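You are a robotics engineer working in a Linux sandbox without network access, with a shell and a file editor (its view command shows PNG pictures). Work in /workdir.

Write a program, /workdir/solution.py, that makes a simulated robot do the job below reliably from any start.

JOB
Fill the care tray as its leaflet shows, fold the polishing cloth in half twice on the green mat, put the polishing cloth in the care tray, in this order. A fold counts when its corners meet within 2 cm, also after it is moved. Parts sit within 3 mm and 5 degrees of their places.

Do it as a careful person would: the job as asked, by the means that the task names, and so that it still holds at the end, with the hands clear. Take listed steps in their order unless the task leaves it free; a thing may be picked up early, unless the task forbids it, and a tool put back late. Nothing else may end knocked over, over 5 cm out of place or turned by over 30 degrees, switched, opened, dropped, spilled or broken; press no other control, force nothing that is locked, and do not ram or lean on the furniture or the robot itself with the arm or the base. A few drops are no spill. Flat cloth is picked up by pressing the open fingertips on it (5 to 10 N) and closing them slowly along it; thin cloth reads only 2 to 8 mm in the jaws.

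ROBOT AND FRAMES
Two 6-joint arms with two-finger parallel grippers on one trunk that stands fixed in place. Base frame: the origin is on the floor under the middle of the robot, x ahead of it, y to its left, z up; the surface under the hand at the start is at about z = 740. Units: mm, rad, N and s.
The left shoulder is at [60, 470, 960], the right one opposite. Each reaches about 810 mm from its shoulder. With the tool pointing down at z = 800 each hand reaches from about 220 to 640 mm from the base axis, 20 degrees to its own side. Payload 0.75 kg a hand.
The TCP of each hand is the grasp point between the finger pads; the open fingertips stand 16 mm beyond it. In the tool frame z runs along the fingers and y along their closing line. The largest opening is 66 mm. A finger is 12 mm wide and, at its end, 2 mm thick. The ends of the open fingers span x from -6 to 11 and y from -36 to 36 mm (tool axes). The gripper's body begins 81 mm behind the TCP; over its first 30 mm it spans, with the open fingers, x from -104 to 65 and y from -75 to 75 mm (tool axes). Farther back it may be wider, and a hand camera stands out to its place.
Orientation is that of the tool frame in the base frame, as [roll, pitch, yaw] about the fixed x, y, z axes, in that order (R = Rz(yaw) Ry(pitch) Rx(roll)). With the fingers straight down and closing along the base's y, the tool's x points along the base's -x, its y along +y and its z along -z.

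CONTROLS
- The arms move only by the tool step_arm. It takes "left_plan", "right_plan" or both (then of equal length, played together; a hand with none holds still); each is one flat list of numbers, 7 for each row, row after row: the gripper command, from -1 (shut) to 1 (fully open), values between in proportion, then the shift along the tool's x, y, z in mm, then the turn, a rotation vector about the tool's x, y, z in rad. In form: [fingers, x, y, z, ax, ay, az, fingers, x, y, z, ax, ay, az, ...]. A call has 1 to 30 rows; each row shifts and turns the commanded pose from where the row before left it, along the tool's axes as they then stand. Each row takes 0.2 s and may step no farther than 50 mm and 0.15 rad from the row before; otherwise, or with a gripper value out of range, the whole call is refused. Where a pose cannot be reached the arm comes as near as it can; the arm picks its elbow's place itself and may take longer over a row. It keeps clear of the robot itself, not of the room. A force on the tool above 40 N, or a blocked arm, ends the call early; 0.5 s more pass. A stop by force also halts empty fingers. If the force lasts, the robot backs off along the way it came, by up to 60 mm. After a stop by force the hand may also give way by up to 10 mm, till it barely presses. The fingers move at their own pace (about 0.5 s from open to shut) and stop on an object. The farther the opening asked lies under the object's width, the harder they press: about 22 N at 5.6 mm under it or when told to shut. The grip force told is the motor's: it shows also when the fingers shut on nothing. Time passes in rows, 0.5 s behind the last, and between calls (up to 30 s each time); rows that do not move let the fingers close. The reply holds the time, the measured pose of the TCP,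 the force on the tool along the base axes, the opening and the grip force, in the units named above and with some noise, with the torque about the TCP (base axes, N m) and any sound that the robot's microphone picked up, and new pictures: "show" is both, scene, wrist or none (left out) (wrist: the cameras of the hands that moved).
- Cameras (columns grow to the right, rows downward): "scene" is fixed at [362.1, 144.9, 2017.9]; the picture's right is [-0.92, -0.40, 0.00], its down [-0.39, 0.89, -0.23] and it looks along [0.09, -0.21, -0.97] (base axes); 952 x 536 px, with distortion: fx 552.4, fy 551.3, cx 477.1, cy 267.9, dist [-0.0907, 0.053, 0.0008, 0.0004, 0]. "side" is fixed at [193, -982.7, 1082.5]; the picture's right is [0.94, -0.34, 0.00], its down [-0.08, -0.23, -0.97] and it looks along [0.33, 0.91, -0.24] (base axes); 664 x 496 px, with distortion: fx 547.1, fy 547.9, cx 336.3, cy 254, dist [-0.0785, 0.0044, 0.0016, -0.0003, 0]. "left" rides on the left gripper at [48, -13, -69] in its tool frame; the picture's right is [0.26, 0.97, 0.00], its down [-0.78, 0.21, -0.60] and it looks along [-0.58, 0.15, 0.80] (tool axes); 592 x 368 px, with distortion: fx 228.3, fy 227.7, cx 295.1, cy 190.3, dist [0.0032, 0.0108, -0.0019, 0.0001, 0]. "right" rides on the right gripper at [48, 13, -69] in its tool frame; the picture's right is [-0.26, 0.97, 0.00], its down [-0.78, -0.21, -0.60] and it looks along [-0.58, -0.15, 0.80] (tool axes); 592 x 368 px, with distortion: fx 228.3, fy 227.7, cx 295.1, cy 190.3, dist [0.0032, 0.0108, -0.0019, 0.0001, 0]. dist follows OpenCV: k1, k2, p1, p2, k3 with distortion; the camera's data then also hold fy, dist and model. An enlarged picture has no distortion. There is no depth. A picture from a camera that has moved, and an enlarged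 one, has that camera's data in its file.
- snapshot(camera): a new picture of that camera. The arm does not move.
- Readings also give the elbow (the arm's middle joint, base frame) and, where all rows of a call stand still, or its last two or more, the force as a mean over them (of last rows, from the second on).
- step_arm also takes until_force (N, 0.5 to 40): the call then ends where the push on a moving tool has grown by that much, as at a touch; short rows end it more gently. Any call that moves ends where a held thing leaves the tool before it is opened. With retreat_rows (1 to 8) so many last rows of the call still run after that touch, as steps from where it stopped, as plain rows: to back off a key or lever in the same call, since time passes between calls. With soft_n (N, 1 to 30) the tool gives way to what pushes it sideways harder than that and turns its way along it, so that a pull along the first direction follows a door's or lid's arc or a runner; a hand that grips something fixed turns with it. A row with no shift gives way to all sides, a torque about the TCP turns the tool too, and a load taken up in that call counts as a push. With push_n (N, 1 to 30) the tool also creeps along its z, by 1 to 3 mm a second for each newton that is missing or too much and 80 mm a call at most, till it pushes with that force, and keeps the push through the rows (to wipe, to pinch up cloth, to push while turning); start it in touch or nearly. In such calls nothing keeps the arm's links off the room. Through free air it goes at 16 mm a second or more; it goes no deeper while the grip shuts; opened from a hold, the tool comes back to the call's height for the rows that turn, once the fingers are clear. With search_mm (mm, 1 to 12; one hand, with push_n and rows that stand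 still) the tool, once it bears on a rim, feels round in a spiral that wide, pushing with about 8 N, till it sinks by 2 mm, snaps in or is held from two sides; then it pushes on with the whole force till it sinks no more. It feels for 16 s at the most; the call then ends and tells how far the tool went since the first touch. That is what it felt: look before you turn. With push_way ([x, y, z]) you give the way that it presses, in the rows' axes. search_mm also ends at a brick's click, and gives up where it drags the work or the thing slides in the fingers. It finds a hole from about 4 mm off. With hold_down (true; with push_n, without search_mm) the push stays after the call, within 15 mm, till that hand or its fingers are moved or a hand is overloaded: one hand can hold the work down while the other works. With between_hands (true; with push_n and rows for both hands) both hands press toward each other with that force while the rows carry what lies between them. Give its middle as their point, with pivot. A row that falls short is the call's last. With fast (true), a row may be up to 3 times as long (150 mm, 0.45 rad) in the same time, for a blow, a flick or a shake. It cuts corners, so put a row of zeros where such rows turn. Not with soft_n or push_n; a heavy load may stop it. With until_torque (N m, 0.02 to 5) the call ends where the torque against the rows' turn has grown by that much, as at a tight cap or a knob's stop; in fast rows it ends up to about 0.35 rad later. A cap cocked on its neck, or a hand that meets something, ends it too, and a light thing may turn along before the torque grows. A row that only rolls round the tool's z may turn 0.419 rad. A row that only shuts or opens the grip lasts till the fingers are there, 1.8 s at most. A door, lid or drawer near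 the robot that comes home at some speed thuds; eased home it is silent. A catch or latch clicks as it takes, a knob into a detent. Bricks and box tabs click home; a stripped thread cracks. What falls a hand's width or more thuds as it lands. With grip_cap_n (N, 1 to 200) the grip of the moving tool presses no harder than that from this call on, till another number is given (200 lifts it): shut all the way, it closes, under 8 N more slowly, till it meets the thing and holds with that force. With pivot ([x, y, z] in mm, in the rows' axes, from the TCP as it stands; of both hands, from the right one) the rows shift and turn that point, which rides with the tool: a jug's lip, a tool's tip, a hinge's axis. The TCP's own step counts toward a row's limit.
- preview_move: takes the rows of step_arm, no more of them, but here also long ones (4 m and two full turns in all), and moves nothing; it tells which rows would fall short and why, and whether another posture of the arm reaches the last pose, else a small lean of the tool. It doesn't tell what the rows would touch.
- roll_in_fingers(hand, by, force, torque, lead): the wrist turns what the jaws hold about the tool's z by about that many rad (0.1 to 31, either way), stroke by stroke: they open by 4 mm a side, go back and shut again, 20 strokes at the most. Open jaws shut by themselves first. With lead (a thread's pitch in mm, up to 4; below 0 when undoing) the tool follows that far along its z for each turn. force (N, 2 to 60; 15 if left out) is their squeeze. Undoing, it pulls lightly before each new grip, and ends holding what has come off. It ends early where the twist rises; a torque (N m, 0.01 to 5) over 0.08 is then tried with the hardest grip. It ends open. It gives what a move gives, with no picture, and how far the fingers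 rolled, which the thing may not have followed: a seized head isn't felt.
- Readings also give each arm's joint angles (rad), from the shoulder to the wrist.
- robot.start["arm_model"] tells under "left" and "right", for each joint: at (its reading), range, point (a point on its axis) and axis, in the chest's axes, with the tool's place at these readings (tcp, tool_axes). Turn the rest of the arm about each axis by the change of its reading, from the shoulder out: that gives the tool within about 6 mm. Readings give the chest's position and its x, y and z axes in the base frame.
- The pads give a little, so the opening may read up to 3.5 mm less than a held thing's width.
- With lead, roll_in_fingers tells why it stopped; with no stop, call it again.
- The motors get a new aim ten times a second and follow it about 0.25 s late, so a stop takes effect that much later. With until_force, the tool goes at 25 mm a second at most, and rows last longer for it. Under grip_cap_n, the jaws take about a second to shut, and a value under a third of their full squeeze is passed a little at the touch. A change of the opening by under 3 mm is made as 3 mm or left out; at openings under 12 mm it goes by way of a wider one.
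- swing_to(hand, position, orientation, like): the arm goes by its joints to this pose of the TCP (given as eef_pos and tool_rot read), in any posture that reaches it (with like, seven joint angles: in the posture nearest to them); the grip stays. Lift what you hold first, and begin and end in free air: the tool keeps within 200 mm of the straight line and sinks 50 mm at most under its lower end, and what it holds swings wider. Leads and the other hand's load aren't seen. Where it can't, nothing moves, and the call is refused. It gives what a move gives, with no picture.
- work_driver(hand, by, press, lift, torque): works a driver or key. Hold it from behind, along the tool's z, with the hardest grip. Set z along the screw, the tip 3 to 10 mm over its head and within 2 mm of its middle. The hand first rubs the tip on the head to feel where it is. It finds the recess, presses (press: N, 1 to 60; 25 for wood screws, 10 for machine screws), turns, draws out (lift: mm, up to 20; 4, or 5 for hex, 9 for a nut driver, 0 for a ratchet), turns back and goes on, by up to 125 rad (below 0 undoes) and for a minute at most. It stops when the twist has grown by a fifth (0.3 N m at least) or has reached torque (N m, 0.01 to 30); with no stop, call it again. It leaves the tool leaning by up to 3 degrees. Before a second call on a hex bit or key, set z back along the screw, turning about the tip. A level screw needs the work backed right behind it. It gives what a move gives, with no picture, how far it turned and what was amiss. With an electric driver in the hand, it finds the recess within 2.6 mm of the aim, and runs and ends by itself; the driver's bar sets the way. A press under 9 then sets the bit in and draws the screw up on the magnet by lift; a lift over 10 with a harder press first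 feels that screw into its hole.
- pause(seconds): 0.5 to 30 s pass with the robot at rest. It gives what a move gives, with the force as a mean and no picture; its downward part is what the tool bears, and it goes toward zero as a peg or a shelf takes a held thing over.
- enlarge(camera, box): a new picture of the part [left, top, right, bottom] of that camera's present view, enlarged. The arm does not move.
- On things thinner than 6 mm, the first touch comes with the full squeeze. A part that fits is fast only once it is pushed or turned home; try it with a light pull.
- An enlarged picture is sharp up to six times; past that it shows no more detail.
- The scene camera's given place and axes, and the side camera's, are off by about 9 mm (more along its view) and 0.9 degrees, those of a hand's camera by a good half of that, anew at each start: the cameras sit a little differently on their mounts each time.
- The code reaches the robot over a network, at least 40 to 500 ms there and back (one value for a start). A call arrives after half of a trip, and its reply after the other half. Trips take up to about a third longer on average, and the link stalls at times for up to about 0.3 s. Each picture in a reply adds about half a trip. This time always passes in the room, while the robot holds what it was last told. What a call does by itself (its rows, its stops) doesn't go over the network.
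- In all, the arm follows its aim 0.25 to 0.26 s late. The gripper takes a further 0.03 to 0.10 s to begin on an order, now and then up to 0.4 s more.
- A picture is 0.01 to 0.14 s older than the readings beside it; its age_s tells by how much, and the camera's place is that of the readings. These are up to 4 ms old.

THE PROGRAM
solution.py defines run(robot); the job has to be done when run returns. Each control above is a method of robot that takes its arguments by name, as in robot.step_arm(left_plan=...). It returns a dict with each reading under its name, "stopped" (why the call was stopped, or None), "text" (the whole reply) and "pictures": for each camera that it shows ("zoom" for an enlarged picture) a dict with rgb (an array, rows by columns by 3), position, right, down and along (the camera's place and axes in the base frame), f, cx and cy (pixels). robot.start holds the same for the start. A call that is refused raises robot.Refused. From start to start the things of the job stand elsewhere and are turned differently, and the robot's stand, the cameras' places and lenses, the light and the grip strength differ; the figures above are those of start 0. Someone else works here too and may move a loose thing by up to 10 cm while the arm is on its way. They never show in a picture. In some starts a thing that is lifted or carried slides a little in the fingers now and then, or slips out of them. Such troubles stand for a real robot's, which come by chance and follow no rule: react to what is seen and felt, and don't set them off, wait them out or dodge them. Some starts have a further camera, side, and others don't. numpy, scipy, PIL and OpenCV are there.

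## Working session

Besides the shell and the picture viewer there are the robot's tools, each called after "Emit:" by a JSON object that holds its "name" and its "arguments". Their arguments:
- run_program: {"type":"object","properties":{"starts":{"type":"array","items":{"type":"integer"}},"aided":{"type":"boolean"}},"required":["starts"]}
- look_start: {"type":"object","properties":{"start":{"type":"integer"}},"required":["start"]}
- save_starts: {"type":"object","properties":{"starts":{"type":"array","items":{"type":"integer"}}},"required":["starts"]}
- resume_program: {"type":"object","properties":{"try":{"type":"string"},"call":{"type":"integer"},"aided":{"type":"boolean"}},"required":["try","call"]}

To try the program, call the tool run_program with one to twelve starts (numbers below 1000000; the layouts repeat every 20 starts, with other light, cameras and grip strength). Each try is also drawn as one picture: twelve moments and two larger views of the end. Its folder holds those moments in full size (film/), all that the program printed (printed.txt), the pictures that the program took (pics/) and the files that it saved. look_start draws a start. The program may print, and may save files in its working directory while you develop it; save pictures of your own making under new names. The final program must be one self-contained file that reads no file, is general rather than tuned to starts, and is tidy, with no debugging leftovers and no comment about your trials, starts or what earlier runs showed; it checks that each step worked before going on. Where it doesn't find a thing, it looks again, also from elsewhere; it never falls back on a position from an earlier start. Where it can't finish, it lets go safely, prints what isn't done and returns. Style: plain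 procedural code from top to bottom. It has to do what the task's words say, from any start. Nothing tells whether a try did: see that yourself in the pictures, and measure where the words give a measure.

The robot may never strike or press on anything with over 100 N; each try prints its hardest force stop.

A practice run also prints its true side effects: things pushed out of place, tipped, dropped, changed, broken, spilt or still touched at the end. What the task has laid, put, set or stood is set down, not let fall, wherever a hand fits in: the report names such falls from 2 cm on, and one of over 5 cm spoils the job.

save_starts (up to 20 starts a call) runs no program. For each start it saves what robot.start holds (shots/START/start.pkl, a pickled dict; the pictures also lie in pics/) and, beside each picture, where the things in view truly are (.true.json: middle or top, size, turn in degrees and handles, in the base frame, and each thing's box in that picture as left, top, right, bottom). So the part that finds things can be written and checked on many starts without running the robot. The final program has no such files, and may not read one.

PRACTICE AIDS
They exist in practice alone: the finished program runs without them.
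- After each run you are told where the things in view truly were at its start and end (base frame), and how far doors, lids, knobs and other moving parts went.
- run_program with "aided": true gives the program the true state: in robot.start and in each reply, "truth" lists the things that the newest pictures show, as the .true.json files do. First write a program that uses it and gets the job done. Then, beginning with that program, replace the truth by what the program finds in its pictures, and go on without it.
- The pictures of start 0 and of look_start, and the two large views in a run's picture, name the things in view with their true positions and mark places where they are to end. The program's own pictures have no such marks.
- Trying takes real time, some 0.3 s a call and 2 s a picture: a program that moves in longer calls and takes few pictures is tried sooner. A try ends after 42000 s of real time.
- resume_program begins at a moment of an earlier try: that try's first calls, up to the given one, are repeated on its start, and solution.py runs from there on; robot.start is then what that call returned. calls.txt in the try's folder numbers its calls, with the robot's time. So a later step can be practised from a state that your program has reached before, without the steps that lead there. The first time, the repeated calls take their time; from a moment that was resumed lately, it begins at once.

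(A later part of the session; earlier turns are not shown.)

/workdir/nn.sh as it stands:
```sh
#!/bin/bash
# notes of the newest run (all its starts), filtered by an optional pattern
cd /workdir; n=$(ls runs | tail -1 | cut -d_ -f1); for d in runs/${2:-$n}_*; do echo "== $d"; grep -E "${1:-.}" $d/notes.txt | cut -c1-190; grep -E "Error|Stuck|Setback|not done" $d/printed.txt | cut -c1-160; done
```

Emit:
{"name": "run_program", "arguments": {"starts": [100,101,102,103,106,107,108,109,110,111,113,115], "aided": true}}

```text
start 100: the program ran to its end; ended at 246 s after 108 calls; force stops 0; side effects: none; picture: runs/075_start100/film.png
truly, at the start (base frame, mm): polish tin middle [408.0, 77.0, 759.0], turned 51.0 degrees; oil bottle middle [417.0, 250.0, 784.0], turned 156.0 degrees; wax brush middle [477.0, 109.0, 781.0], turned 90.0 degrees; beech touch up pen middle [550.0, 120.0, 792.0], turned -90.0 degrees; white touch up pen middle [550.0, 200.0, 792.0], turned -90.0 degrees; beech filler stick middle [453.0, 163.0, 770.0], turned -42.0 degrees; white filler stick middle [630.0, 123.0, 770.0], turned 21.0 degrees; polishing cloth middle [532.0, -113.0, 744.0], its own corners [[380.0, 14.0, 743.0], [397.0, -263.0, 743.0], [683.0, -231.0, 743.0], [668.0, 24.0, 743.0]], 94% lying open; green mat top [520.0, -115.0, 742.0], turned -90.0 degrees; care tray top [576.0, -420.0, 744.0], turned -90.0 degrees; care tray middle [520.0, -420.0, 755.0], turned -90.0 degrees
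truly, at the end (base frame, mm): polish tin middle [408.0, 77.0, 759.0], turned 51.0 degrees; oil bottle middle [417.0, 250.0, 784.0], turned 156.0 degrees; wax brush middle [477.0, 109.0, 781.0], turned 90.0 degrees; beech touch up pen middle [550.0, 120.0, 792.0], turned -90.0 degrees; white touch up pen middle [550.0, 200.0, 792.0], turned -90.0 degrees; beech filler stick middle [453.0, 163.0, 770.0], turned -42.0 degrees; white filler stick middle [630.0, 123.0, 770.0], turned 21.0 degrees; polishing cloth middle [574.0, -422.0, 749.0], its own corners [[640.0, -487.0, 753.0], [637.0, -494.0, 745.0], [639.0, -494.0, 747.0], [638.0, -492.0, 753.0]], 26% lying open; green mat top [520.0, -115.0, 742.0], turned -90.0 degrees; care tray top [576.0, -420.0, 744.0], turned -90.0 degrees; riser side middle [415.0, -730.0, 780.0], turned 90.0 degrees; riser divider middle [485.0, -730.0, 780.0], turned 90.0 degrees; care tray middle [520.0, -420.0, 755.0], turned -90.0 degrees; riser side middle [555.0, -730.0, 780.0], turned 90.0 degrees
cpu 7.7

start 101: the program ran to its end; ended at 245 s after 110 calls; force stops 0; side effects: none; picture: runs/075_start101/film.png
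truly, at the start (base frame, mm): polish tin middle [390.0, 226.0, 758.0], turned -56.0 degrees; oil bottle middle [627.0, 172.0, 784.0], turned 140.0 degrees; wax brush middle [643.0, 236.0, 781.0], turned -105.0 degrees; beech touch up pen middle [500.0, 170.0, 792.0], turned -90.0 degrees; white touch up pen middle [500.0, 250.0, 792.0], turned -90.0 degrees; beech filler stick middle [301.0, 187.0, 770.0], turned 121.0 degrees; white filler stick middle [412.0, 150.0, 770.0], turned -106.0 degrees; polishing cloth middle [482.0, -29.0, 744.0], its own corners [[330.0, 98.0, 743.0], [348.0, -179.0, 743.0], [633.0, -147.0, 743.0], [618.0, 108.0, 743.0]], 94% lying open; green mat top [470.0, -65.0, 742.0], turned -90.0 degrees; care tray top [526.0, -370.0, 744.0], turned -90.0 degrees; care tray middle [470.0, -370.0, 755.0], turned -90.0 degrees; small drawer box middle [570.0, 530.0, 762.0], turned -90.0 degrees
truly, at the end (base frame, mm): polish tin middle [390.0, 226.0, 758.0], turned -56.0 degrees; oil bottle middle [627.0, 172.0, 784.0], turned 140.0 degrees; wax brush middle [643.0, 236.0, 781.0], turned -105.0 degrees; beech touch up pen middle [500.0, 170.0, 792.0], turned -90.0 degrees; white touch up pen middle [500.0, 250.0, 792.0], turned -90.0 degrees; beech filler stick middle [301.0, 187.0, 770.0], turned 121.0 degrees; white filler stick middle [412.0, 151.0, 770.0], turned -106.0 degrees; polishing cloth middle [522.0, -371.0, 749.0], its own corners [[593.0, -435.0, 755.0], [580.0, -436.0, 745.0], [590.0, -432.0, 747.0], [581.0, -454.0, 745.0]], 27% lying open; green mat top [470.0, -65.0, 742.0], turned -90.0 degrees; care tray top [526.0, -370.0, 744.0], turned -90.0 degrees; riser side middle [365.0, -680.0, 780.0], turned 90.0 degrees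; riser divider middle [435.0, -680.0, 780.0], turned 90.0 degrees; riser side middle [505.0, -680.0, 780.0], turned 90.0 degrees; care tray middle [470.0, -370.0, 755.0], turned -90.0 degrees; small drawer box middle [570.0, 530.0, 762.0], turned -90.0 degrees
cpu 8.2

start 102: the program ran to its end; ended at 234 s after 106 calls; force stops 0; side effects: none; picture: runs/075_start102/film.png
truly, at the start (base frame, mm): polish tin middle [659.0, 257.0, 758.0], turned -84.0 degrees; oil bottle middle [431.0, 317.0, 784.0], turned -110.0 degrees; wax brush middle [576.0, 201.0, 781.0], turned 81.0 degrees; beech touch up pen middle [500.0, 220.0, 792.0], turned -90.0 degrees; white touch up pen middle [500.0, 300.0, 792.0], turned -90.0 degrees; beech filler stick middle [585.0, 294.0, 770.0], turned -67.0 degrees; white filler stick middle [360.0, 213.0, 770.0], turned 85.0 degrees; polishing cloth middle [479.0, -26.0, 745.0], its own corners [[321.0, 93.0, 743.0], [353.0, -183.0, 743.0], [636.0, -136.0, 743.0], [608.0, 118.0, 743.0]], 94% lying open; green mat top [470.0, -15.0, 742.0], turned -90.0 degrees; care tray top [526.0, -320.0, 744.0], turned -90.0 degrees; care tray middle [470.0, -320.0, 755.0], turned -90.0 degrees; small drawer box middle [570.0, 580.0, 762.0], turned -90.0 degrees
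truly, at the end (base frame, mm): polish tin middle [659.0, 257.0, 758.0], turned -84.0 degrees; oil bottle middle [431.0, 317.0, 784.0], turned -110.0 degrees; wax brush middle [576.0, 201.0, 781.0], turned 81.0 degrees; beech touch up pen middle [500.0, 220.0, 792.0], turned -90.0 degrees; white touch up pen middle [500.0, 300.0, 792.0], turned -90.0 degrees; beech filler stick middle [585.0, 294.0, 770.0], turned -67.0 degrees; white filler stick middle [347.0, 215.0, 752.0], turned 29.0 degrees; polishing cloth middle [524.0, -327.0, 749.0], its own corners [[590.0, -389.0, 751.0], [587.0, -394.0, 745.0], [595.0, -390.0, 747.0], [587.0, -403.0, 749.0]], 26% lying open; green mat top [470.0, -15.0, 742.0], turned -90.0 degrees; care tray top [526.0, -320.0, 744.0], turned -90.0 degrees; riser side middle [365.0, -630.0, 780.0], turned 90.0 degrees; riser divider middle [435.0, -630.0, 780.0], turned 90.0 degrees; riser side middle [505.0, -630.0, 780.0], turned 90.0 degrees; small drawer box middle [570.0, 580.0, 762.0], turned -90.0 degrees; care tray middle [470.0, -320.0, 755.0], turned -90.0 degrees
cpu 6.9

start 103: the program ran to its end; ended at 249 s after 110 calls; force stops 0; side effects: none; picture: runs/075_start103/film.png
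truly, at the start (base frame, mm): polish tin middle [368.0, 330.0, 758.0], turned -145.0 degrees; oil bottle middle [591.0, 291.0, 784.0], turned 178.0 degrees; wax brush middle [396.0, 414.0, 781.0], turned 82.0 degrees; beech touch up pen middle [500.0, 270.0, 792.0], turned -90.0 degrees; white touch up pen middle [500.0, 350.0, 792.0], turned -90.0 degrees; beech filler stick middle [426.0, 256.0, 770.0], turned -60.0 degrees; white filler stick middle [314.0, 255.0, 770.0], turned 44.0 degrees; polishing cloth middle [479.0, 44.0, 744.0], its own corners [[339.0, 185.0, 743.0], [331.0, -93.0, 743.0], [618.0, -88.0, 743.0], [627.0, 168.0, 743.0]], 94% lying open; green mat top [470.0, 35.0, 742.0], turned -90.0 degrees; care tray top [526.0, -270.0, 744.0], turned -90.0 degrees; care tray middle [470.0, -270.0, 755.0], turned -90.0 degrees
truly, at the end (base frame, mm): polish tin middle [368.0, 330.0, 758.0], turned -145.0 degrees; oil bottle middle [591.0, 291.0, 784.0], turned 178.0 degrees; wax brush middle [396.0, 414.0, 781.0], turned 82.0 degrees; beech touch up pen middle [500.0, 270.0, 792.0], turned -90.0 degrees; white touch up pen middle [500.0, 350.0, 792.0], turned -90.0 degrees; beech filler stick middle [426.0, 256.0, 770.0], turned -60.0 degrees; white filler stick middle [314.0, 255.0, 770.0], turned 44.0 degrees; polishing cloth middle [525.0, -275.0, 750.0], its own corners [[590.0, -338.0, 753.0], [593.0, -338.0, 745.0], [595.0, -338.0, 747.0], [578.0, -356.0, 745.0]], 26% lying open; green mat top [470.0, 35.0, 742.0], turned -90.0 degrees; care tray top [526.0, -270.0, 744.0], turned -90.0 degrees; riser side middle [365.0, -580.0, 780.0], turned 90.0 degrees; riser divider middle [435.0, -580.0, 780.0], turned 90.0 degrees; riser side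 middle [505.0, -580.0, 780.0], turned 90.0 degrees; small drawer box middle [570.0, 630.0, 762.0], turned -90.0 degrees; care tray middle [470.0, -270.0, 755.0], turned -90.0 degrees
cpu 6.9

start 106: the program ran to its end; ended at 285 s after 110 calls; force stops 0; side effects: none; picture: runs/075_start106/film.png
truly, at the start (base frame, mm): polish tin middle [363.0, 207.0, 758.0], turned -30.0 degrees; oil bottle middle [640.0, 254.0, 784.0], turned -147.0 degrees; wax brush middle [442.0, 289.0, 781.0], turned -5.0 degrees; beech touch up pen middle [500.0, 220.0, 792.0], turned -90.0 degrees; white touch up pen middle [500.0, 300.0, 792.0], turned -90.0 degrees; beech filler stick middle [389.0, 284.0, 770.0], turned 134.0 degrees; white filler stick middle [299.0, 235.0, 770.0], turned 4.0 degrees; polishing cloth middle [462.0, 0.0, 744.0], its own corners [[311.0, 129.0, 743.0], [326.0, -149.0, 743.0], [612.0, -120.0, 743.0], [600.0, 136.0, 743.0]], 94% lying open; green mat top [470.0, -15.0, 742.0], turned -90.0 degrees; care tray top [526.0, -320.0, 744.0], turned -90.0 degrees; care tray middle [470.0, -320.0, 755.0], turned -90.0 degrees
truly, at the end (base frame, mm): polish tin middle [363.0, 207.0, 758.0], turned -30.0 degrees; oil bottle middle [640.0, 254.0, 784.0], turned -147.0 degrees; wax brush middle [442.0, 289.0, 781.0], turned -5.0 degrees; beech touch up pen middle [500.0, 220.0, 792.0], turned -90.0 degrees; white touch up pen middle [500.0, 300.0, 792.0], turned -90.0 degrees; beech filler stick middle [389.0, 284.0, 770.0], turned 134.0 degrees; white filler stick middle [299.0, 235.0, 770.0], turned 4.0 degrees; polishing cloth middle [524.0, -328.0, 750.0], its own corners [[582.0, -398.0, 754.0], [573.0, -395.0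, 745.0], [586.0, -399.0, 745.0], [573.0, -413.0, 747.0]], 26% lying open; green mat top [470.0, -15.0, 742.0], turned -90.0 degrees; care tray top [526.0, -320.0, 744.0], turned -90.0 degrees; riser side middle [365.0, -630.0, 780.0], turned 90.0 degrees; riser divider middle [435.0, -630.0, 780.0], turned 90.0 degrees; riser side middle [505.0, -630.0, 780.0], turned 90.0 degrees; care tray middle [470.0, -320.0, 755.0], turned -90.0 degrees; small drawer box middle [570.0, 580.0, 762.0], turned -90.0 degrees
cpu 7.6

start 107: the program ran to its end; ended at 276 s after 112 calls; force stops 0; side effects: none; picture: runs/075_start107/film.png
truly, at the start (base frame, mm): polish tin middle [297.0, 352.0, 758.0], turned -122.0 degrees; oil bottle middle [494.0, 353.0, 784.0], turned -66.0 degrees; wax brush middle [674.0, 273.0, 781.0], turned -173.0 degrees; beech touch up pen middle [450.0, 270.0, 792.0], turned -90.0 degrees; white touch up pen middle [450.0, 350.0, 792.0], turned -90.0 degrees; beech filler stick middle [375.0, 408.0, 770.0], turned 78.0 degrees; white filler stick middle [296.0, 229.0, 770.0], turned 102.0 degrees; polishing cloth middle [425.0, 51.0, 744.0], its own corners [[266.0, 169.0, 743.0], [299.0, -107.0, 743.0], [582.0, -59.0, 743.0], [553.0, 196.0, 743.0]], 94% lying open; green mat top [420.0, 35.0, 742.0], turned -90.0 degrees; care tray top [476.0, -270.0, 744.0], turned -90.0 degrees; care tray middle [420.0, -270.0, 755.0], turned -90.0 degrees; small drawer box middle [520.0, 630.0, 762.0], turned -90.0 degrees
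truly, at the end (base frame, mm): polish tin middle [297.0, 352.0, 758.0], turned -122.0 degrees; oil bottle middle [494.0, 353.0, 784.0], turned -66.0 degrees; wax brush middle [674.0, 273.0, 781.0], turned -173.0 degrees; beech touch up pen middle [450.0, 270.0, 792.0], turned -90.0 degrees; white touch up pen middle [450.0, 350.0, 792.0], turned -90.0 degrees; beech filler stick middle [375.0, 408.0, 770.0], turned 78.0 degrees; white filler stick middle [296.0, 229.0, 770.0], turned 102.0 degrees; polishing cloth middle [475.0, -275.0, 750.0], its own corners [[533.0, -341.0, 754.0], [545.0, -337.0, 745.0], [547.0, -337.0, 747.0], [529.0, -356.0, 745.0]], 27% lying open; green mat top [420.0, 35.0, 742.0], turned -90.0 degrees; care tray top [476.0, -270.0, 744.0], turned -90.0 degrees; riser side middle [315.0, -580.0, 780.0], turned 90.0 degrees; riser divider middle [385.0, -580.0, 780.0], turned 90.0 degrees; riser side middle [455.0, -580.0, 780.0], turned 90.0 degrees; small drawer box middle [520.0, 630.0, 762.0], turned -90.0 degrees; care tray middle [420.0, -270.0, 755.0], turned -90.0 degrees; riser back middle [615.0, -660.0, 780.0], turned -90.0 degrees
cpu 7.1

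start 108: the program ran to its end; ended at 254 s after 109 calls; force stops 0; side effects: none; picture: runs/075_start108/film.png
truly, at the start (base frame, mm): polish tin middle [384.0, 371.0, 758.0], turned 94.0 degrees; oil bottle middle [541.0, 319.0, 784.0], turned -16.0 degrees; wax brush middle [461.0, 475.0, 781.0], turned 172.0 degrees; beech touch up pen middle [500.0, 320.0, 792.0], turned -90.0 degrees; white touch up pen middle [500.0, 400.0, 792.0], turned -90.0 degrees; beech filler stick middle [667.0, 292.0, 770.0], turned 77.0 degrees; white filler stick middle [645.0, 460.0, 770.0], turned -85.0 degrees; polishing cloth middle [481.0, 89.0, 744.0], its own corners [[327.0, 214.0, 743.0], [349.0, -63.0, 743.0], [634.0, -27.0, 743.0], [615.0, 228.0, 743.0]], 94% lying open; green mat top [470.0, 85.0, 742.0], turned -90.0 degrees; care tray top [526.0, -220.0, 744.0], turned -90.0 degrees; care tray middle [470.0, -220.0, 755.0], turned -90.0 degrees
truly, at the end (base frame, mm): polish tin middle [384.0, 371.0, 758.0], turned 94.0 degrees; oil bottle middle [541.0, 319.0, 784.0], turned -16.0 degrees; wax brush middle [461.0, 475.0, 781.0], turned 172.0 degrees; beech touch up pen middle [500.0, 320.0, 792.0], turned -90.0 degrees; white touch up pen middle [500.0, 400.0, 792.0], turned -90.0 degrees; beech filler stick middle [667.0, 292.0, 770.0], turned 77.0 degrees; white filler stick middle [645.0, 460.0, 770.0], turned -85.0 degrees; polishing cloth middle [526.0, -227.0, 750.0], its own corners [[589.0, -297.0, 751.0], [586.0, -291.0, 745.0], [586.0, -298.0, 747.0], [585.0, -302.0, 749.0]], 25% lying open; green mat top [470.0, 85.0, 742.0], turned -90.0 degrees; care tray top [526.0, -220.0, 744.0], turned -90.0 degrees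; riser side middle [365.0, -530.0, 780.0], turned 90.0 degrees; riser divider middle [435.0, -530.0, 780.0], turned 90.0 degrees; riser side middle [505.0, -530.0, 780.0], turned 90.0 degrees; small drawer box middle [570.0, 680.0, 762.0], turned -90.0 degrees
cpu 6.8

start 109: the program ran to its end; ended at 284 s after 114 calls; force stops 0; side effects: none; picture: runs/075_start109/film.png
truly, at the start (base frame, mm): polish tin middle [462.0, 392.0, 758.0], turned 62.0 degrees; oil bottle middle [323.0, 239.0, 784.0], turned -144.0 degrees; wax brush middle [681.0, 169.0, 781.0], turned -97.0 degrees; beech touch up pen middle [500.0, 220.0, 792.0], turned -90.0 degrees; white touch up pen middle [500.0, 300.0, 792.0], turned -90.0 degrees; beech filler stick middle [340.0, 292.0, 770.0], turned 137.0 degrees; white filler stick middle [430.0, 268.0, 770.0], turned -160.0 degrees; polishing cloth middle [475.0, -32.0, 744.0], its own corners [[315.0, 85.0, 743.0], [351.0, -191.0, 743.0], [633.0, -140.0, 743.0], [602.0, 114.0, 743.0]], 94% lying open; green mat top [470.0, -15.0, 742.0], turned -90.0 degrees; care tray top [526.0, -320.0, 744.0], turned -90.0 degrees; care tray middle [470.0, -320.0, 755.0], turned -90.0 degrees
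truly, at the end (base frame, mm): polish tin middle [462.0, 392.0, 758.0], turned 62.0 degrees; oil bottle middle [323.0, 239.0, 784.0], turned -144.0 degrees; wax brush middle [681.0, 169.0, 781.0], turned -97.0 degrees; beech touch up pen middle [500.0, 220.0, 792.0], turned -90.0 degrees; white touch up pen middle [500.0, 300.0, 792.0], turned -90.0 degrees; beech filler stick middle [340.0, 292.0, 770.0], turned 137.0 degrees; white filler stick middle [430.0, 268.0, 770.0], turned -160.0 degrees; polishing cloth middle [526.0, -330.0, 750.0], its own corners [[593.0, -388.0, 763.0], [585.0, -397.0, 745.0], [594.0, -394.0, 745.0], [583.0, -411.0, 747.0]], 26% lying open; green mat top [470.0, -15.0, 742.0], turned -90.0 degrees; care tray top [526.0, -320.0, 744.0], turned -90.0 degrees; riser side middle [365.0, -630.0, 780.0], turned 90.0 degrees; riser divider middle [435.0, -630.0, 780.0], turned 90.0 degrees; riser side middle [505.0, -630.0, 780.0], turned 90.0 degrees; care tray middle [470.0, -320.0, 755.0], turned -90.0 degrees; small drawer box middle [570.0, 580.0, 762.0], turned -90.0 degrees
cpu 7.6

start 110: the program ran to its end; ended at 289 s after 120 calls; force stops 0; side effects: none; picture: runs/075_start110/film.png
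truly, at the start (base frame, mm): polish tin middle [328.0, 380.0, 758.0], turned -175.0 degrees; oil bottle middle [584.0, 407.0, 784.0], turned 143.0 degrees; wax brush middle [694.0, 265.0, 781.0], turned 14.0 degrees; beech touch up pen middle [500.0, 270.0, 792.0], turned -90.0 degrees; white touch up pen middle [500.0, 350.0, 792.0], turned -90.0 degrees; beech filler stick middle [383.0, 291.0, 770.0], turned -90.0 degrees; white filler stick middle [324.0, 458.0, 770.0], turned 32.0 degrees; polishing cloth middle [482.0, 60.0, 744.0], its own corners [[338.0, 196.0, 743.0], [339.0, -82.0, 743.0], [625.0, -67.0, 743.0], [626.0, 188.0, 743.0]], 95% lying open; green mat top [470.0, 35.0, 742.0], turned -90.0 degrees; care tray top [526.0, -270.0, 744.0], turned -90.0 degrees; care tray middle [470.0, -270.0, 755.0], turned -90.0 degrees; small drawer box middle [570.0, 630.0, 762.0], turned -90.0 degrees
truly, at the end (base frame, mm): polish tin middle [328.0, 380.0, 758.0], turned -175.0 degrees; oil bottle middle [584.0, 407.0, 784.0], turned 143.0 degrees; wax brush middle [694.0, 265.0, 781.0], turned 14.0 degrees; beech touch up pen middle [500.0, 270.0, 792.0], turned -90.0 degrees; white touch up pen middle [500.0, 350.0, 792.0], turned -90.0 degrees; beech filler stick middle [383.0, 291.0, 770.0], turned -90.0 degrees; white filler stick middle [324.0, 458.0, 770.0], turned 32.0 degrees; polishing cloth middle [525.0, -276.0, 749.0], its own corners [[589.0, -338.0, 750.0], [580.0, -346.0, 745.0], [594.0, -341.0, 746.0], [577.0, -356.0, 748.0]], 25% lying open; green mat top [470.0, 35.0, 742.0], turned -90.0 degrees; care tray top [526.0, -270.0, 744.0], turned -90.0 degrees; riser side middle [365.0, -580.0, 780.0], turned 90.0 degrees; riser divider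 middle [435.0, -580.0, 780.0], turned 90.0 degrees; riser side middle [505.0, -580.0, 780.0], turned 90.0 degrees; small drawer box middle [570.0, 630.0, 762.0], turned -90.0 degrees; care tray middle [470.0, -270.0, 755.0], turned -90.0 degrees
cpu 6.9

start 111: the program ran to its end; ended at 264 s after 117 calls; force stops 0; side effects: none; picture: runs/075_start111/film.png
truly, at the start (base frame, mm): polish tin middle [316.0, 386.0, 758.0], turned 70.0 degrees; oil bottle middle [511.0, 368.0, 784.0], turned 174.0 degrees; wax brush middle [648.0, 268.0, 781.0], turned -154.0 degrees; beech touch up pen middle [500.0, 220.0, 792.0], turned -90.0 degrees; white touch up pen middle [500.0, 300.0, 792.0], turned -90.0 degrees; beech filler stick middle [367.0, 216.0, 770.0], turned 123.0 degrees; white filler stick middle [295.0, 227.0, 770.0], turned -24.0 degrees; polishing cloth middle [469.0, -30.0, 744.0], its own corners [[320.0, 100.0, 743.0], [332.0, -177.0, 743.0], [617.0, -151.0, 743.0], [608.0, 104.0, 743.0]], 94% lying open; green mat top [470.0, -15.0, 742.0], turned -90.0 degrees; care tray top [526.0, -320.0, 744.0], turned -90.0 degrees; care tray middle [470.0, -320.0, 755.0], turned -90.0 degrees; small drawer box middle [570.0, 580.0, 762.0], turned -90.0 degrees
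truly, at the end (base frame, mm): polish tin middle [316.0, 386.0, 758.0], turned 70.0 degrees; oil bottle middle [511.0, 368.0, 784.0], turned 174.0 degrees; wax brush middle [648.0, 268.0, 781.0], turned -154.0 degrees; beech touch up pen middle [500.0, 220.0, 792.0], turned -90.0 degrees; white touch up pen middle [500.0, 300.0, 792.0], turned -90.0 degrees; beech filler stick middle [367.0, 226.0, 770.0], turned 124.0 degrees; white filler stick middle [295.0, 227.0, 770.0], turned -24.0 degrees; polishing cloth middle [522.0, -319.0, 749.0], its own corners [[580.0, -383.0, 753.0], [582.0, -383.0, 745.0], [592.0, -382.0, 746.0], [585.0, -397.0, 752.0]], 27% lying open; green mat top [470.0, -15.0, 742.0], turned -90.0 degrees; care tray top [526.0, -320.0, 744.0], turned -90.0 degrees; riser side middle [365.0, -630.0, 780.0], turned 90.0 degrees; riser divider middle [435.0, -630.0, 780.0], turned 90.0 degrees; riser side middle [505.0, -630.0, 780.0], turned 90.0 degrees; care tray middle [470.0, -320.0, 755.0], turned -90.0 degrees; small drawer box middle [570.0, 580.0, 762.0], turned -90.0 degrees
cpu 7.6

start 113: the program ran to its end; ended at 247 s after 109 calls; force stops 0; side effects: none; picture: runs/075_start113/film.png
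truly, at the start (base frame, mm): polish tin middle [644.0, 268.0, 758.0], turned -165.0 degrees; oil bottle middle [691.0, 182.0, 784.0], turned -3.0 degrees; wax brush middle [467.0, 283.0, 781.0], turned -112.0 degrees; beech touch up pen middle [550.0, 220.0, 792.0], turned -90.0 degrees; white touch up pen middle [550.0, 300.0, 792.0], turned -90.0 degrees; beech filler stick middle [399.0, 352.0, 770.0], turned -49.0 degrees; white filler stick middle [613.0, 351.0, 770.0], turned -53.0 degrees; polishing cloth middle [528.0, -30.0, 744.0], its own corners [[375.0, 96.0, 743.0], [394.0, -181.0, 743.0], [679.0, -147.0, 743.0], [664.0, 108.0, 743.0]], 94% lying open; green mat top [520.0, -15.0, 742.0], turned -90.0 degrees; care tray top [576.0, -320.0, 744.0], turned -90.0 degrees; care tray middle [520.0, -320.0, 755.0], turned -90.0 degrees
truly, at the end (base frame, mm): polish tin middle [644.0, 268.0, 758.0], turned -165.0 degrees; oil bottle middle [691.0, 182.0, 784.0], turned -3.0 degrees; wax brush middle [467.0, 283.0, 781.0], turned -112.0 degrees; beech touch up pen middle [550.0, 220.0, 792.0], turned -90.0 degrees; white touch up pen middle [550.0, 300.0, 792.0], turned -90.0 degrees; beech filler stick middle [399.0, 352.0, 770.0], turned -49.0 degrees; white filler stick middle [613.0, 351.0, 770.0], turned -53.0 degrees; polishing cloth middle [568.0, -321.0, 750.0], its own corners [[635.0, -384.0, 750.0], [582.0, -333.0, 745.0], [645.0, -375.0, 745.0], [635.0, -386.0, 746.0]], 26% lying open; green mat top [520.0, -15.0, 742.0], turned -90.0 degrees; care tray top [576.0, -320.0, 744.0], turned -90.0 degrees; riser side middle [415.0, -630.0, 780.0], turned 90.0 degrees; riser divider middle [485.0, -630.0, 780.0], turned 90.0 degrees; riser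 side middle [555.0, -630.0, 780.0], turned 90.0 degrees; care tray middle [520.0, -320.0, 755.0], turned -90.0 degrees; small drawer box middle [620.0, 580.0, 762.0], turned -90.0 degrees
cpu 8.3

start 115: the program ran to its end; ended at 263 s after 113 calls; force stops 0; side effects: none; picture: runs/075_start115/film.png
truly, at the start (base frame, mm): polish tin middle [390.0, 294.0, 758.0], turned 108.0 degrees; oil bottle middle [647.0, 421.0, 784.0], turned -108.0 degrees; wax brush middle [400.0, 411.0, 781.0], turned 1.0 degrees; beech touch up pen middle [550.0, 270.0, 792.0], turned -90.0 degrees; white touch up pen middle [550.0, 350.0, 792.0], turned -90.0 degrees; beech filler stick middle [559.0, 443.0, 770.0], turned -35.0 degrees; white filler stick middle [465.0, 431.0, 770.0], turned -3.0 degrees; polishing cloth middle [518.0, 74.0, 744.0], its own corners [[364.0, 198.0, 743.0], [387.0, -79.0, 743.0], [671.0, -41.0, 743.0], [651.0, 214.0, 743.0]], 94% lying open; green mat top [520.0, 35.0, 742.0], turned -90.0 degrees; care tray top [576.0, -270.0, 744.0], turned -90.0 degrees; care tray middle [520.0, -270.0, 755.0], turned -90.0 degrees; small drawer box middle [620.0, 630.0, 762.0], turned -90.0 degrees
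truly, at the end (base frame, mm): polish tin middle [390.0, 294.0, 758.0], turned 108.0 degrees; oil bottle middle [647.0, 421.0, 784.0], turned -108.0 degrees; wax brush middle [400.0, 411.0, 781.0], turned 1.0 degrees; beech touch up pen middle [550.0, 270.0, 792.0], turned -90.0 degrees; white touch up pen middle [550.0, 350.0, 792.0], turned -90.0 degrees; beech filler stick middle [559.0, 443.0, 770.0], turned -35.0 degrees; white filler stick middle [465.0, 431.0, 770.0], turned -3.0 degrees; polishing cloth middle [578.0, -270.0, 749.0], its own corners [[642.0, -337.0, 756.0], [641.0, -340.0, 745.0], [646.0, -341.0, 747.0], [640.0, -341.0, 754.0]], 26% lying open; green mat top [520.0, 35.0, 742.0], turned -90.0 degrees; care tray top [576.0, -270.0, 744.0], turned -90.0 degrees; riser side middle [415.0, -580.0, 780.0], turned 90.0 degrees; riser divider middle [485.0, -580.0, 780.0], turned 90.0 degrees; riser side middle [555.0, -580.0, 780.0], turned 90.0 degrees; small drawer box middle [620.0, 630.0, 762.0], turned -90.0 degrees
cpu 7.7
```

```bash
cd /workdir && ./nn.sh 'HANG|FOLD1 g|fold 2:|jog|more|swept|lifted|FOLD2|BAY|!! .*force|short|failed' | cut -c1-110
```

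```text
== runs/075_start100
   HANG near, far [136, 134, 134, 133]
FOLD1 gaps 4 2 [-3, 2, -1] [1, 0, -2] top 749.0
fold 2: right lean 24 tilt 0 pull 0 length 289
   jog 2.1 [ 3.3 42.5] [4.3 8.9] 5.3
   swept [29.9 43.2] [5.  9.2] 7.6
   lifted 3.8 33
FOLD2 worst 12 from FR: NR [1, -2, -2] NL [-6, 2, 7] FL [-4, -5, 4] top 762.0
   jog 2.5 [ 3.9 39.2] [1.3 6.9] 15.4
   swept [21.6 34.7] [2.6 6. ] 1.2
   lifted 6.5 20
BAY worst 11 from FR: NR [-2, 0, -2] NL [1, 7, 6] FL [-1, 2, 6] top 769.0
== runs/075_start101
   HANG near, far [134, 132, 133, 131]
FOLD1 gaps 2 3 [0, -1, -2] [-1, -2, -2] top 747.0
fold 2: left lean 0 tilt 36 pull 30 length 289
   jog 2.0 [-3.8 34.9] [0.9 6. ] 8.7
   more [10.1 47.8] [1.1 8.3] 15.8
   swept [34.3 48.1] [4.  6.6] 1.5
   lifted 5.1 32
FOLD1 gaps 9 13 [6, -6, 2] [-3, -13, -1] top 764.0
FOLD2 worst 27 from FR: NR [-4, -12, -1] NL [-6, -3, 16] FL [-6, -25, 0] top 770.0
   jog 2.9 [ 5.9 41.1] [1.8 7.6] 0.8
   swept [27.1 41.7] [5.  8.6] 0.8
   lifted 3.6 33
BAY worst 25 from FR: NR [-10, -4, -2] NL [3, -3, 8] FL [-9, -22, -2] top 763.0
== runs/075_start102
   HANG near, far [134, 131, 135, 133]
FOLD1 gaps 3 4 [0, -2, -2] [-2, -4, 0] top 750.0
fold 2: left lean 0 tilt 12 pull 60 length 288
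   jog 1.4 [ 3.7 41.9] [1.2 6.7] 12.0
   swept [27.  39.6] [1.2 4.7] 18.6
   lifted 4.6 33
FOLD1 gaps 13 12 [7, -8, -7] [-6, -10, -1] top 766.0
FOLD2 worst 20 from FR: NR [-6, -9, -1] NL [-13, -1, 8] FL [-11, -16, 3] top 768.0
   jog 3.0 [ 4.  37.2] [1.9 7. ] 8.8
   swept [28.8 40.8] [2.6 7.8] 12.3
   lifted 3.9 33
BAY worst 15 from FR: NR [-8, -4, -2] NL [-5, 1, 4] FL [-8, -13, 2] top 766.0
== runs/075_start103
   HANG near, far [133, 132, 135, 134]
   !! short 71 out of reach, approached as far as the arm can: row 4 (row 4: the arm would meet the robot's bo
FOLD1 gaps 2 2 [0, 0, -2] [-1, -1, -2] top 748.0
fold 2: left lean 0 tilt 6 pull 30 length 288
   jog 1.8 [-0.8 38.8] [0.3 6.2] 13.3
   more [12.2 50.5] [0.5 7.2] 4.1
   swept [34.1 46.8] [0.8 4.7] 19.7
   lifted 7.7 24
FOLD1 gaps 8 10 [5, -6, 2] [-2, -10, -1] top 759.0
FOLD2 worst 24 from FR: NR [-3, -10, -1] NL [-8, 1, 8] FL [-12, -21, 3] top 772.0
   jog 2.7 [ 2.9 37.8] [0.6 6.2] 9.1
   swept [20.3 32. ] [4.4 7.6] 0.9
   lifted 8.5 13
BAY worst 25 from FR: NR [-2, 0, -2] NL [-5, 0, 6] FL [-17, -18, -2] top 772.0
== runs/075_start106
   HANG near, far [132, 131, 134, 133]
FOLD1 gaps 2 5 [-1, 1, -1] [1, 4, -2] top 751.0
fold 2: left lean 0 tilt 24 pull 30 length 289
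   jog 1.5 [ 7.3 45.5] [0.9 6.7] 10.6
   swept [30.9 44.2] [1.2 4.9] 17.1
   lifted 4.5 26
FOLD1 gaps 12 13 [6, -6, -8] [-7, -11, -1] top 766.0
FOLD2 worst 28 from FR: NR [-8, -11, -1] NL [-16, -5, 11] FL [-17, -21, 6] top 774.0
   jog 2.8 [ 3.3 38.9] [1.5 6.8] 8.8
   swept [24.8 38.9] [4.1 8.3] 1.1
   lifted 8.1 13
BAY worst 19 from FR: NR [-13, 4, 0] NL [-4, 1, 9] FL [-13, -14, 2] top 772.0
== runs/075_start107
   HANG near, far [134, 131, 135, 133]
   !! short 75 out of reach, approached as far as the arm can: row 4 (row 4: the arm would meet the robot's bo
FOLD1 gaps 3 2 [1, -2, -2] [-1, -1, -2] top 748.0
fold 2: left lean 0 tilt 18 pull 0 length 289
   jog 1.7 [ 4.3 43.2] [1.9 7.5] 12.6
   swept [25.4 38.7] [2.4 6.3] 19.1
   lifted 2.9 33
FOLD2 worst 29 from FR: NR [0, -3, -2] NL [-21, -7, 11] FL [-16, -23, 7] top 777.0
   jog 3.1 [-0.2 35.3] [1.3 6.7] 13.8
   more [ 6.3 41.1] [1.7 8. ] 6.6
   swept [23.9 38.8] [4.9 9.5] 1.4
   lifted 8.3 17
BAY worst 26 from FR: NR [-2, 0, -2] NL [-14, -4, 7] FL [-18, -19, -2] top 771.0
== runs/075_start108
   HANG near, far [133, 131, 131, 130]
FOLD1 gaps 2 2 [-1, -1, -2] [-1, -1, -2] top 750.0
fold 2: left lean 0 tilt 0 pull 30 length 289
   jog 1.4 [ 3.1 41.7] [0.8 6.9] 13.3
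   swept [24.7 37.5] [0.7 4.2] 17.9
   lifted 4.4 33
FOLD1 gaps 5 5 [3, -3, -3] [-2, -5, -1] top 769.0
FOLD2 worst 18 from FR: NR [-2, -3, 0] NL [-12, -1, 13] FL [-12, -12, 4] top 765.0
   jog 2.8 [-0.7 34.6] [1.6 6.9] 11.3
   more [ 9.4 43.9] [1.5 7.8] 12.7
   swept [29.4 41.1] [5.9 8.6] -0.6
   lifted 3.6 33
BAY worst 12 from FR: NR [0, 7, -2] NL [3, 1, 4] FL [-1, -4, 2] top 767.0
== runs/075_start109
   HANG near, far [134, 130, 134, 132]
   !! short 75 out of reach, approached as far as the arm can: row 4 (row 4: the arm would meet the robot's bo
FOLD1 gaps 2 4 [0, -2, -1] [-1, -3, -2] top 751.0
fold 2: left lean 0 tilt 18 pull 60 length 290
   jog 1.7 [ 0.5 39.2] [0.3 5.5] 11.3
   more [11.6 49.2] [0.2 6.9] 8.9
   swept [31.5 43.7] [3.5 5.2] 0.1
   lifted 3.4 33
FOLD1 gaps 22 14 [10, -18, -9] [-5, -13, -1] top 765.0
FOLD2 worst 26 from FR: NR [-6, -13, -1] NL [-8, 1, 18] FL [-10, -22, 6] top 771.0
   jog 2.6 [ 3.5 38.9] [1.2 6.8] 15.2
   swept [24.1 37.6] [1.5 6.5] 18.5
   lifted 8.0 17
BAY worst 30 from FR: NR [-9, -3, 0] NL [-1, 6, 18] FL [-11, -17, 2] top 774.0
== runs/075_start110
   HANG near, far [133, 131, 134, 133]
FOLD1 gaps 2 2 [-1, 1, -1] [-1, -1, -1] top 748.0
fold 2: left lean 0 tilt 0 pull 60 length 288
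   jog 1.8 [ 0.9 40. ] [1.2 6.5] 8.6
   more [ 9.8 48.1] [1.4 8.4] 11.4
   swept [29.4 42.2] [3.4 5.9] 1.7
   lifted 7.9 20
FOLD1 gaps 13 12 [10, -8, 0] [-4, -11, -1] top 760.0
FOLD2 worst 23 from FR: NR [-5, -11, -1] NL [-8, 1, 8] FL [-14, -18, 5] top 774.0
   jog 2.7 [ 5.6 39.2] [1.5 6.6] 13.1
   swept [27.8 41. ] [1.9 7. ] 16.1
   lifted 3.8 30
BAY worst 23 from FR: NR [-14, -5, -1] NL [-5, 3, 4] FL [-17, -15, 2] top 767.0
== runs/075_start111
   HANG near, far [134, 131, 134, 133]
FOLD1 gaps 2 2 [1, -2, -1] [-1, -2, -1] top 748.0
fold 2: left lean 0 tilt 12 pull 60 length 288
   jog 2.4 [ 4.6 43.2] [0.9 6.5] 14.5
   swept [25.7 38.1] [3.5 6.2] 1.6
   lifted 2.6 32
FOLD1 gaps 3 10 [3, 0, -1] [-3, -9, -1] top 769.0
FOLD2 worst 24 from FR: NR [-4, -9, -1] NL [-20, 6, 9] FL [-13, -10, 8] top 771.0
   jog 2.7 [ 3.9 36.7] [1.2 6. ] 8.0
   swept [20.5 33.2] [1.9 6.6] 0.1
   lifted 4.0 33
BAY worst 18 from FR: NR [-10, -1, -1] NL [-12, -1, 7] FL [-7, -15, 6] top 765.0
== runs/075_start113
   HANG near, far [133, 132, 134, 131]
FOLD1 gaps 2 3 [-1, 0, -2] [2, 0, -2] top 749.0
fold 2: left lean 0 tilt 18 pull 90 length 289
   jog 1.2 [ 3.  41.7] [1.2 6.7] 11.0
   swept [24.2 38.1] [1.4 5. ] 18.2
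   lifted 5.0 33
FOLD1 gaps 2 3 [-1, 1, -1] [2, -1, -2] top 757.0
FOLD2 worst 22 from FR: NR [1, -1, -2] NL [-16, -4, 11] FL [-15, -9, 6] top 763.0
   jog 2.9 [-3.5 32.1] [2.4 7.6] 12.5
   more [11.7 46.1] [2.4 9.1] 13.8
   swept [28.6 42.7] [6.5 9.6] 1.5
   lifted 3.8 33
BAY worst 76 from FR: NR [-63, 41, 0] NL [-10, -9, 5] FL [-10, -11, 1] top 770.0
== runs/075_start115
   HANG near, far [133, 131, 135, 133]
FOLD1 gaps 2 3 [0, 0, -2] [-2, -2, -1] top 747.0
fold 2: left lean 0 tilt 12 pull 60 length 289
   jog 1.4 [ 2.1 41.1] [0.7 6.3] 13.1
   swept [25.4 38.2] [0.8 4.3] 19.3
   lifted 6.1 18
FOLD1 gaps 7 3 [0, -3, -6] [0, -2, -2] top 763.0
FOLD2 worst 15 from FR: NR [0, -2, -2] NL [-10, 1, 9] FL [-9, -3, 4] top 761.0
   jog 2.8 [ 1.9 36.9] [1.2 6.6] 15.2
   swept [21.3 35.8] [5.5 8.7] 1.0
   lifted 6.1 21
BAY worst 11 from FR: NR [-5, 1, -2] NL [-4, 4, 9] FL [-6, 0, 7] top 770.0
```

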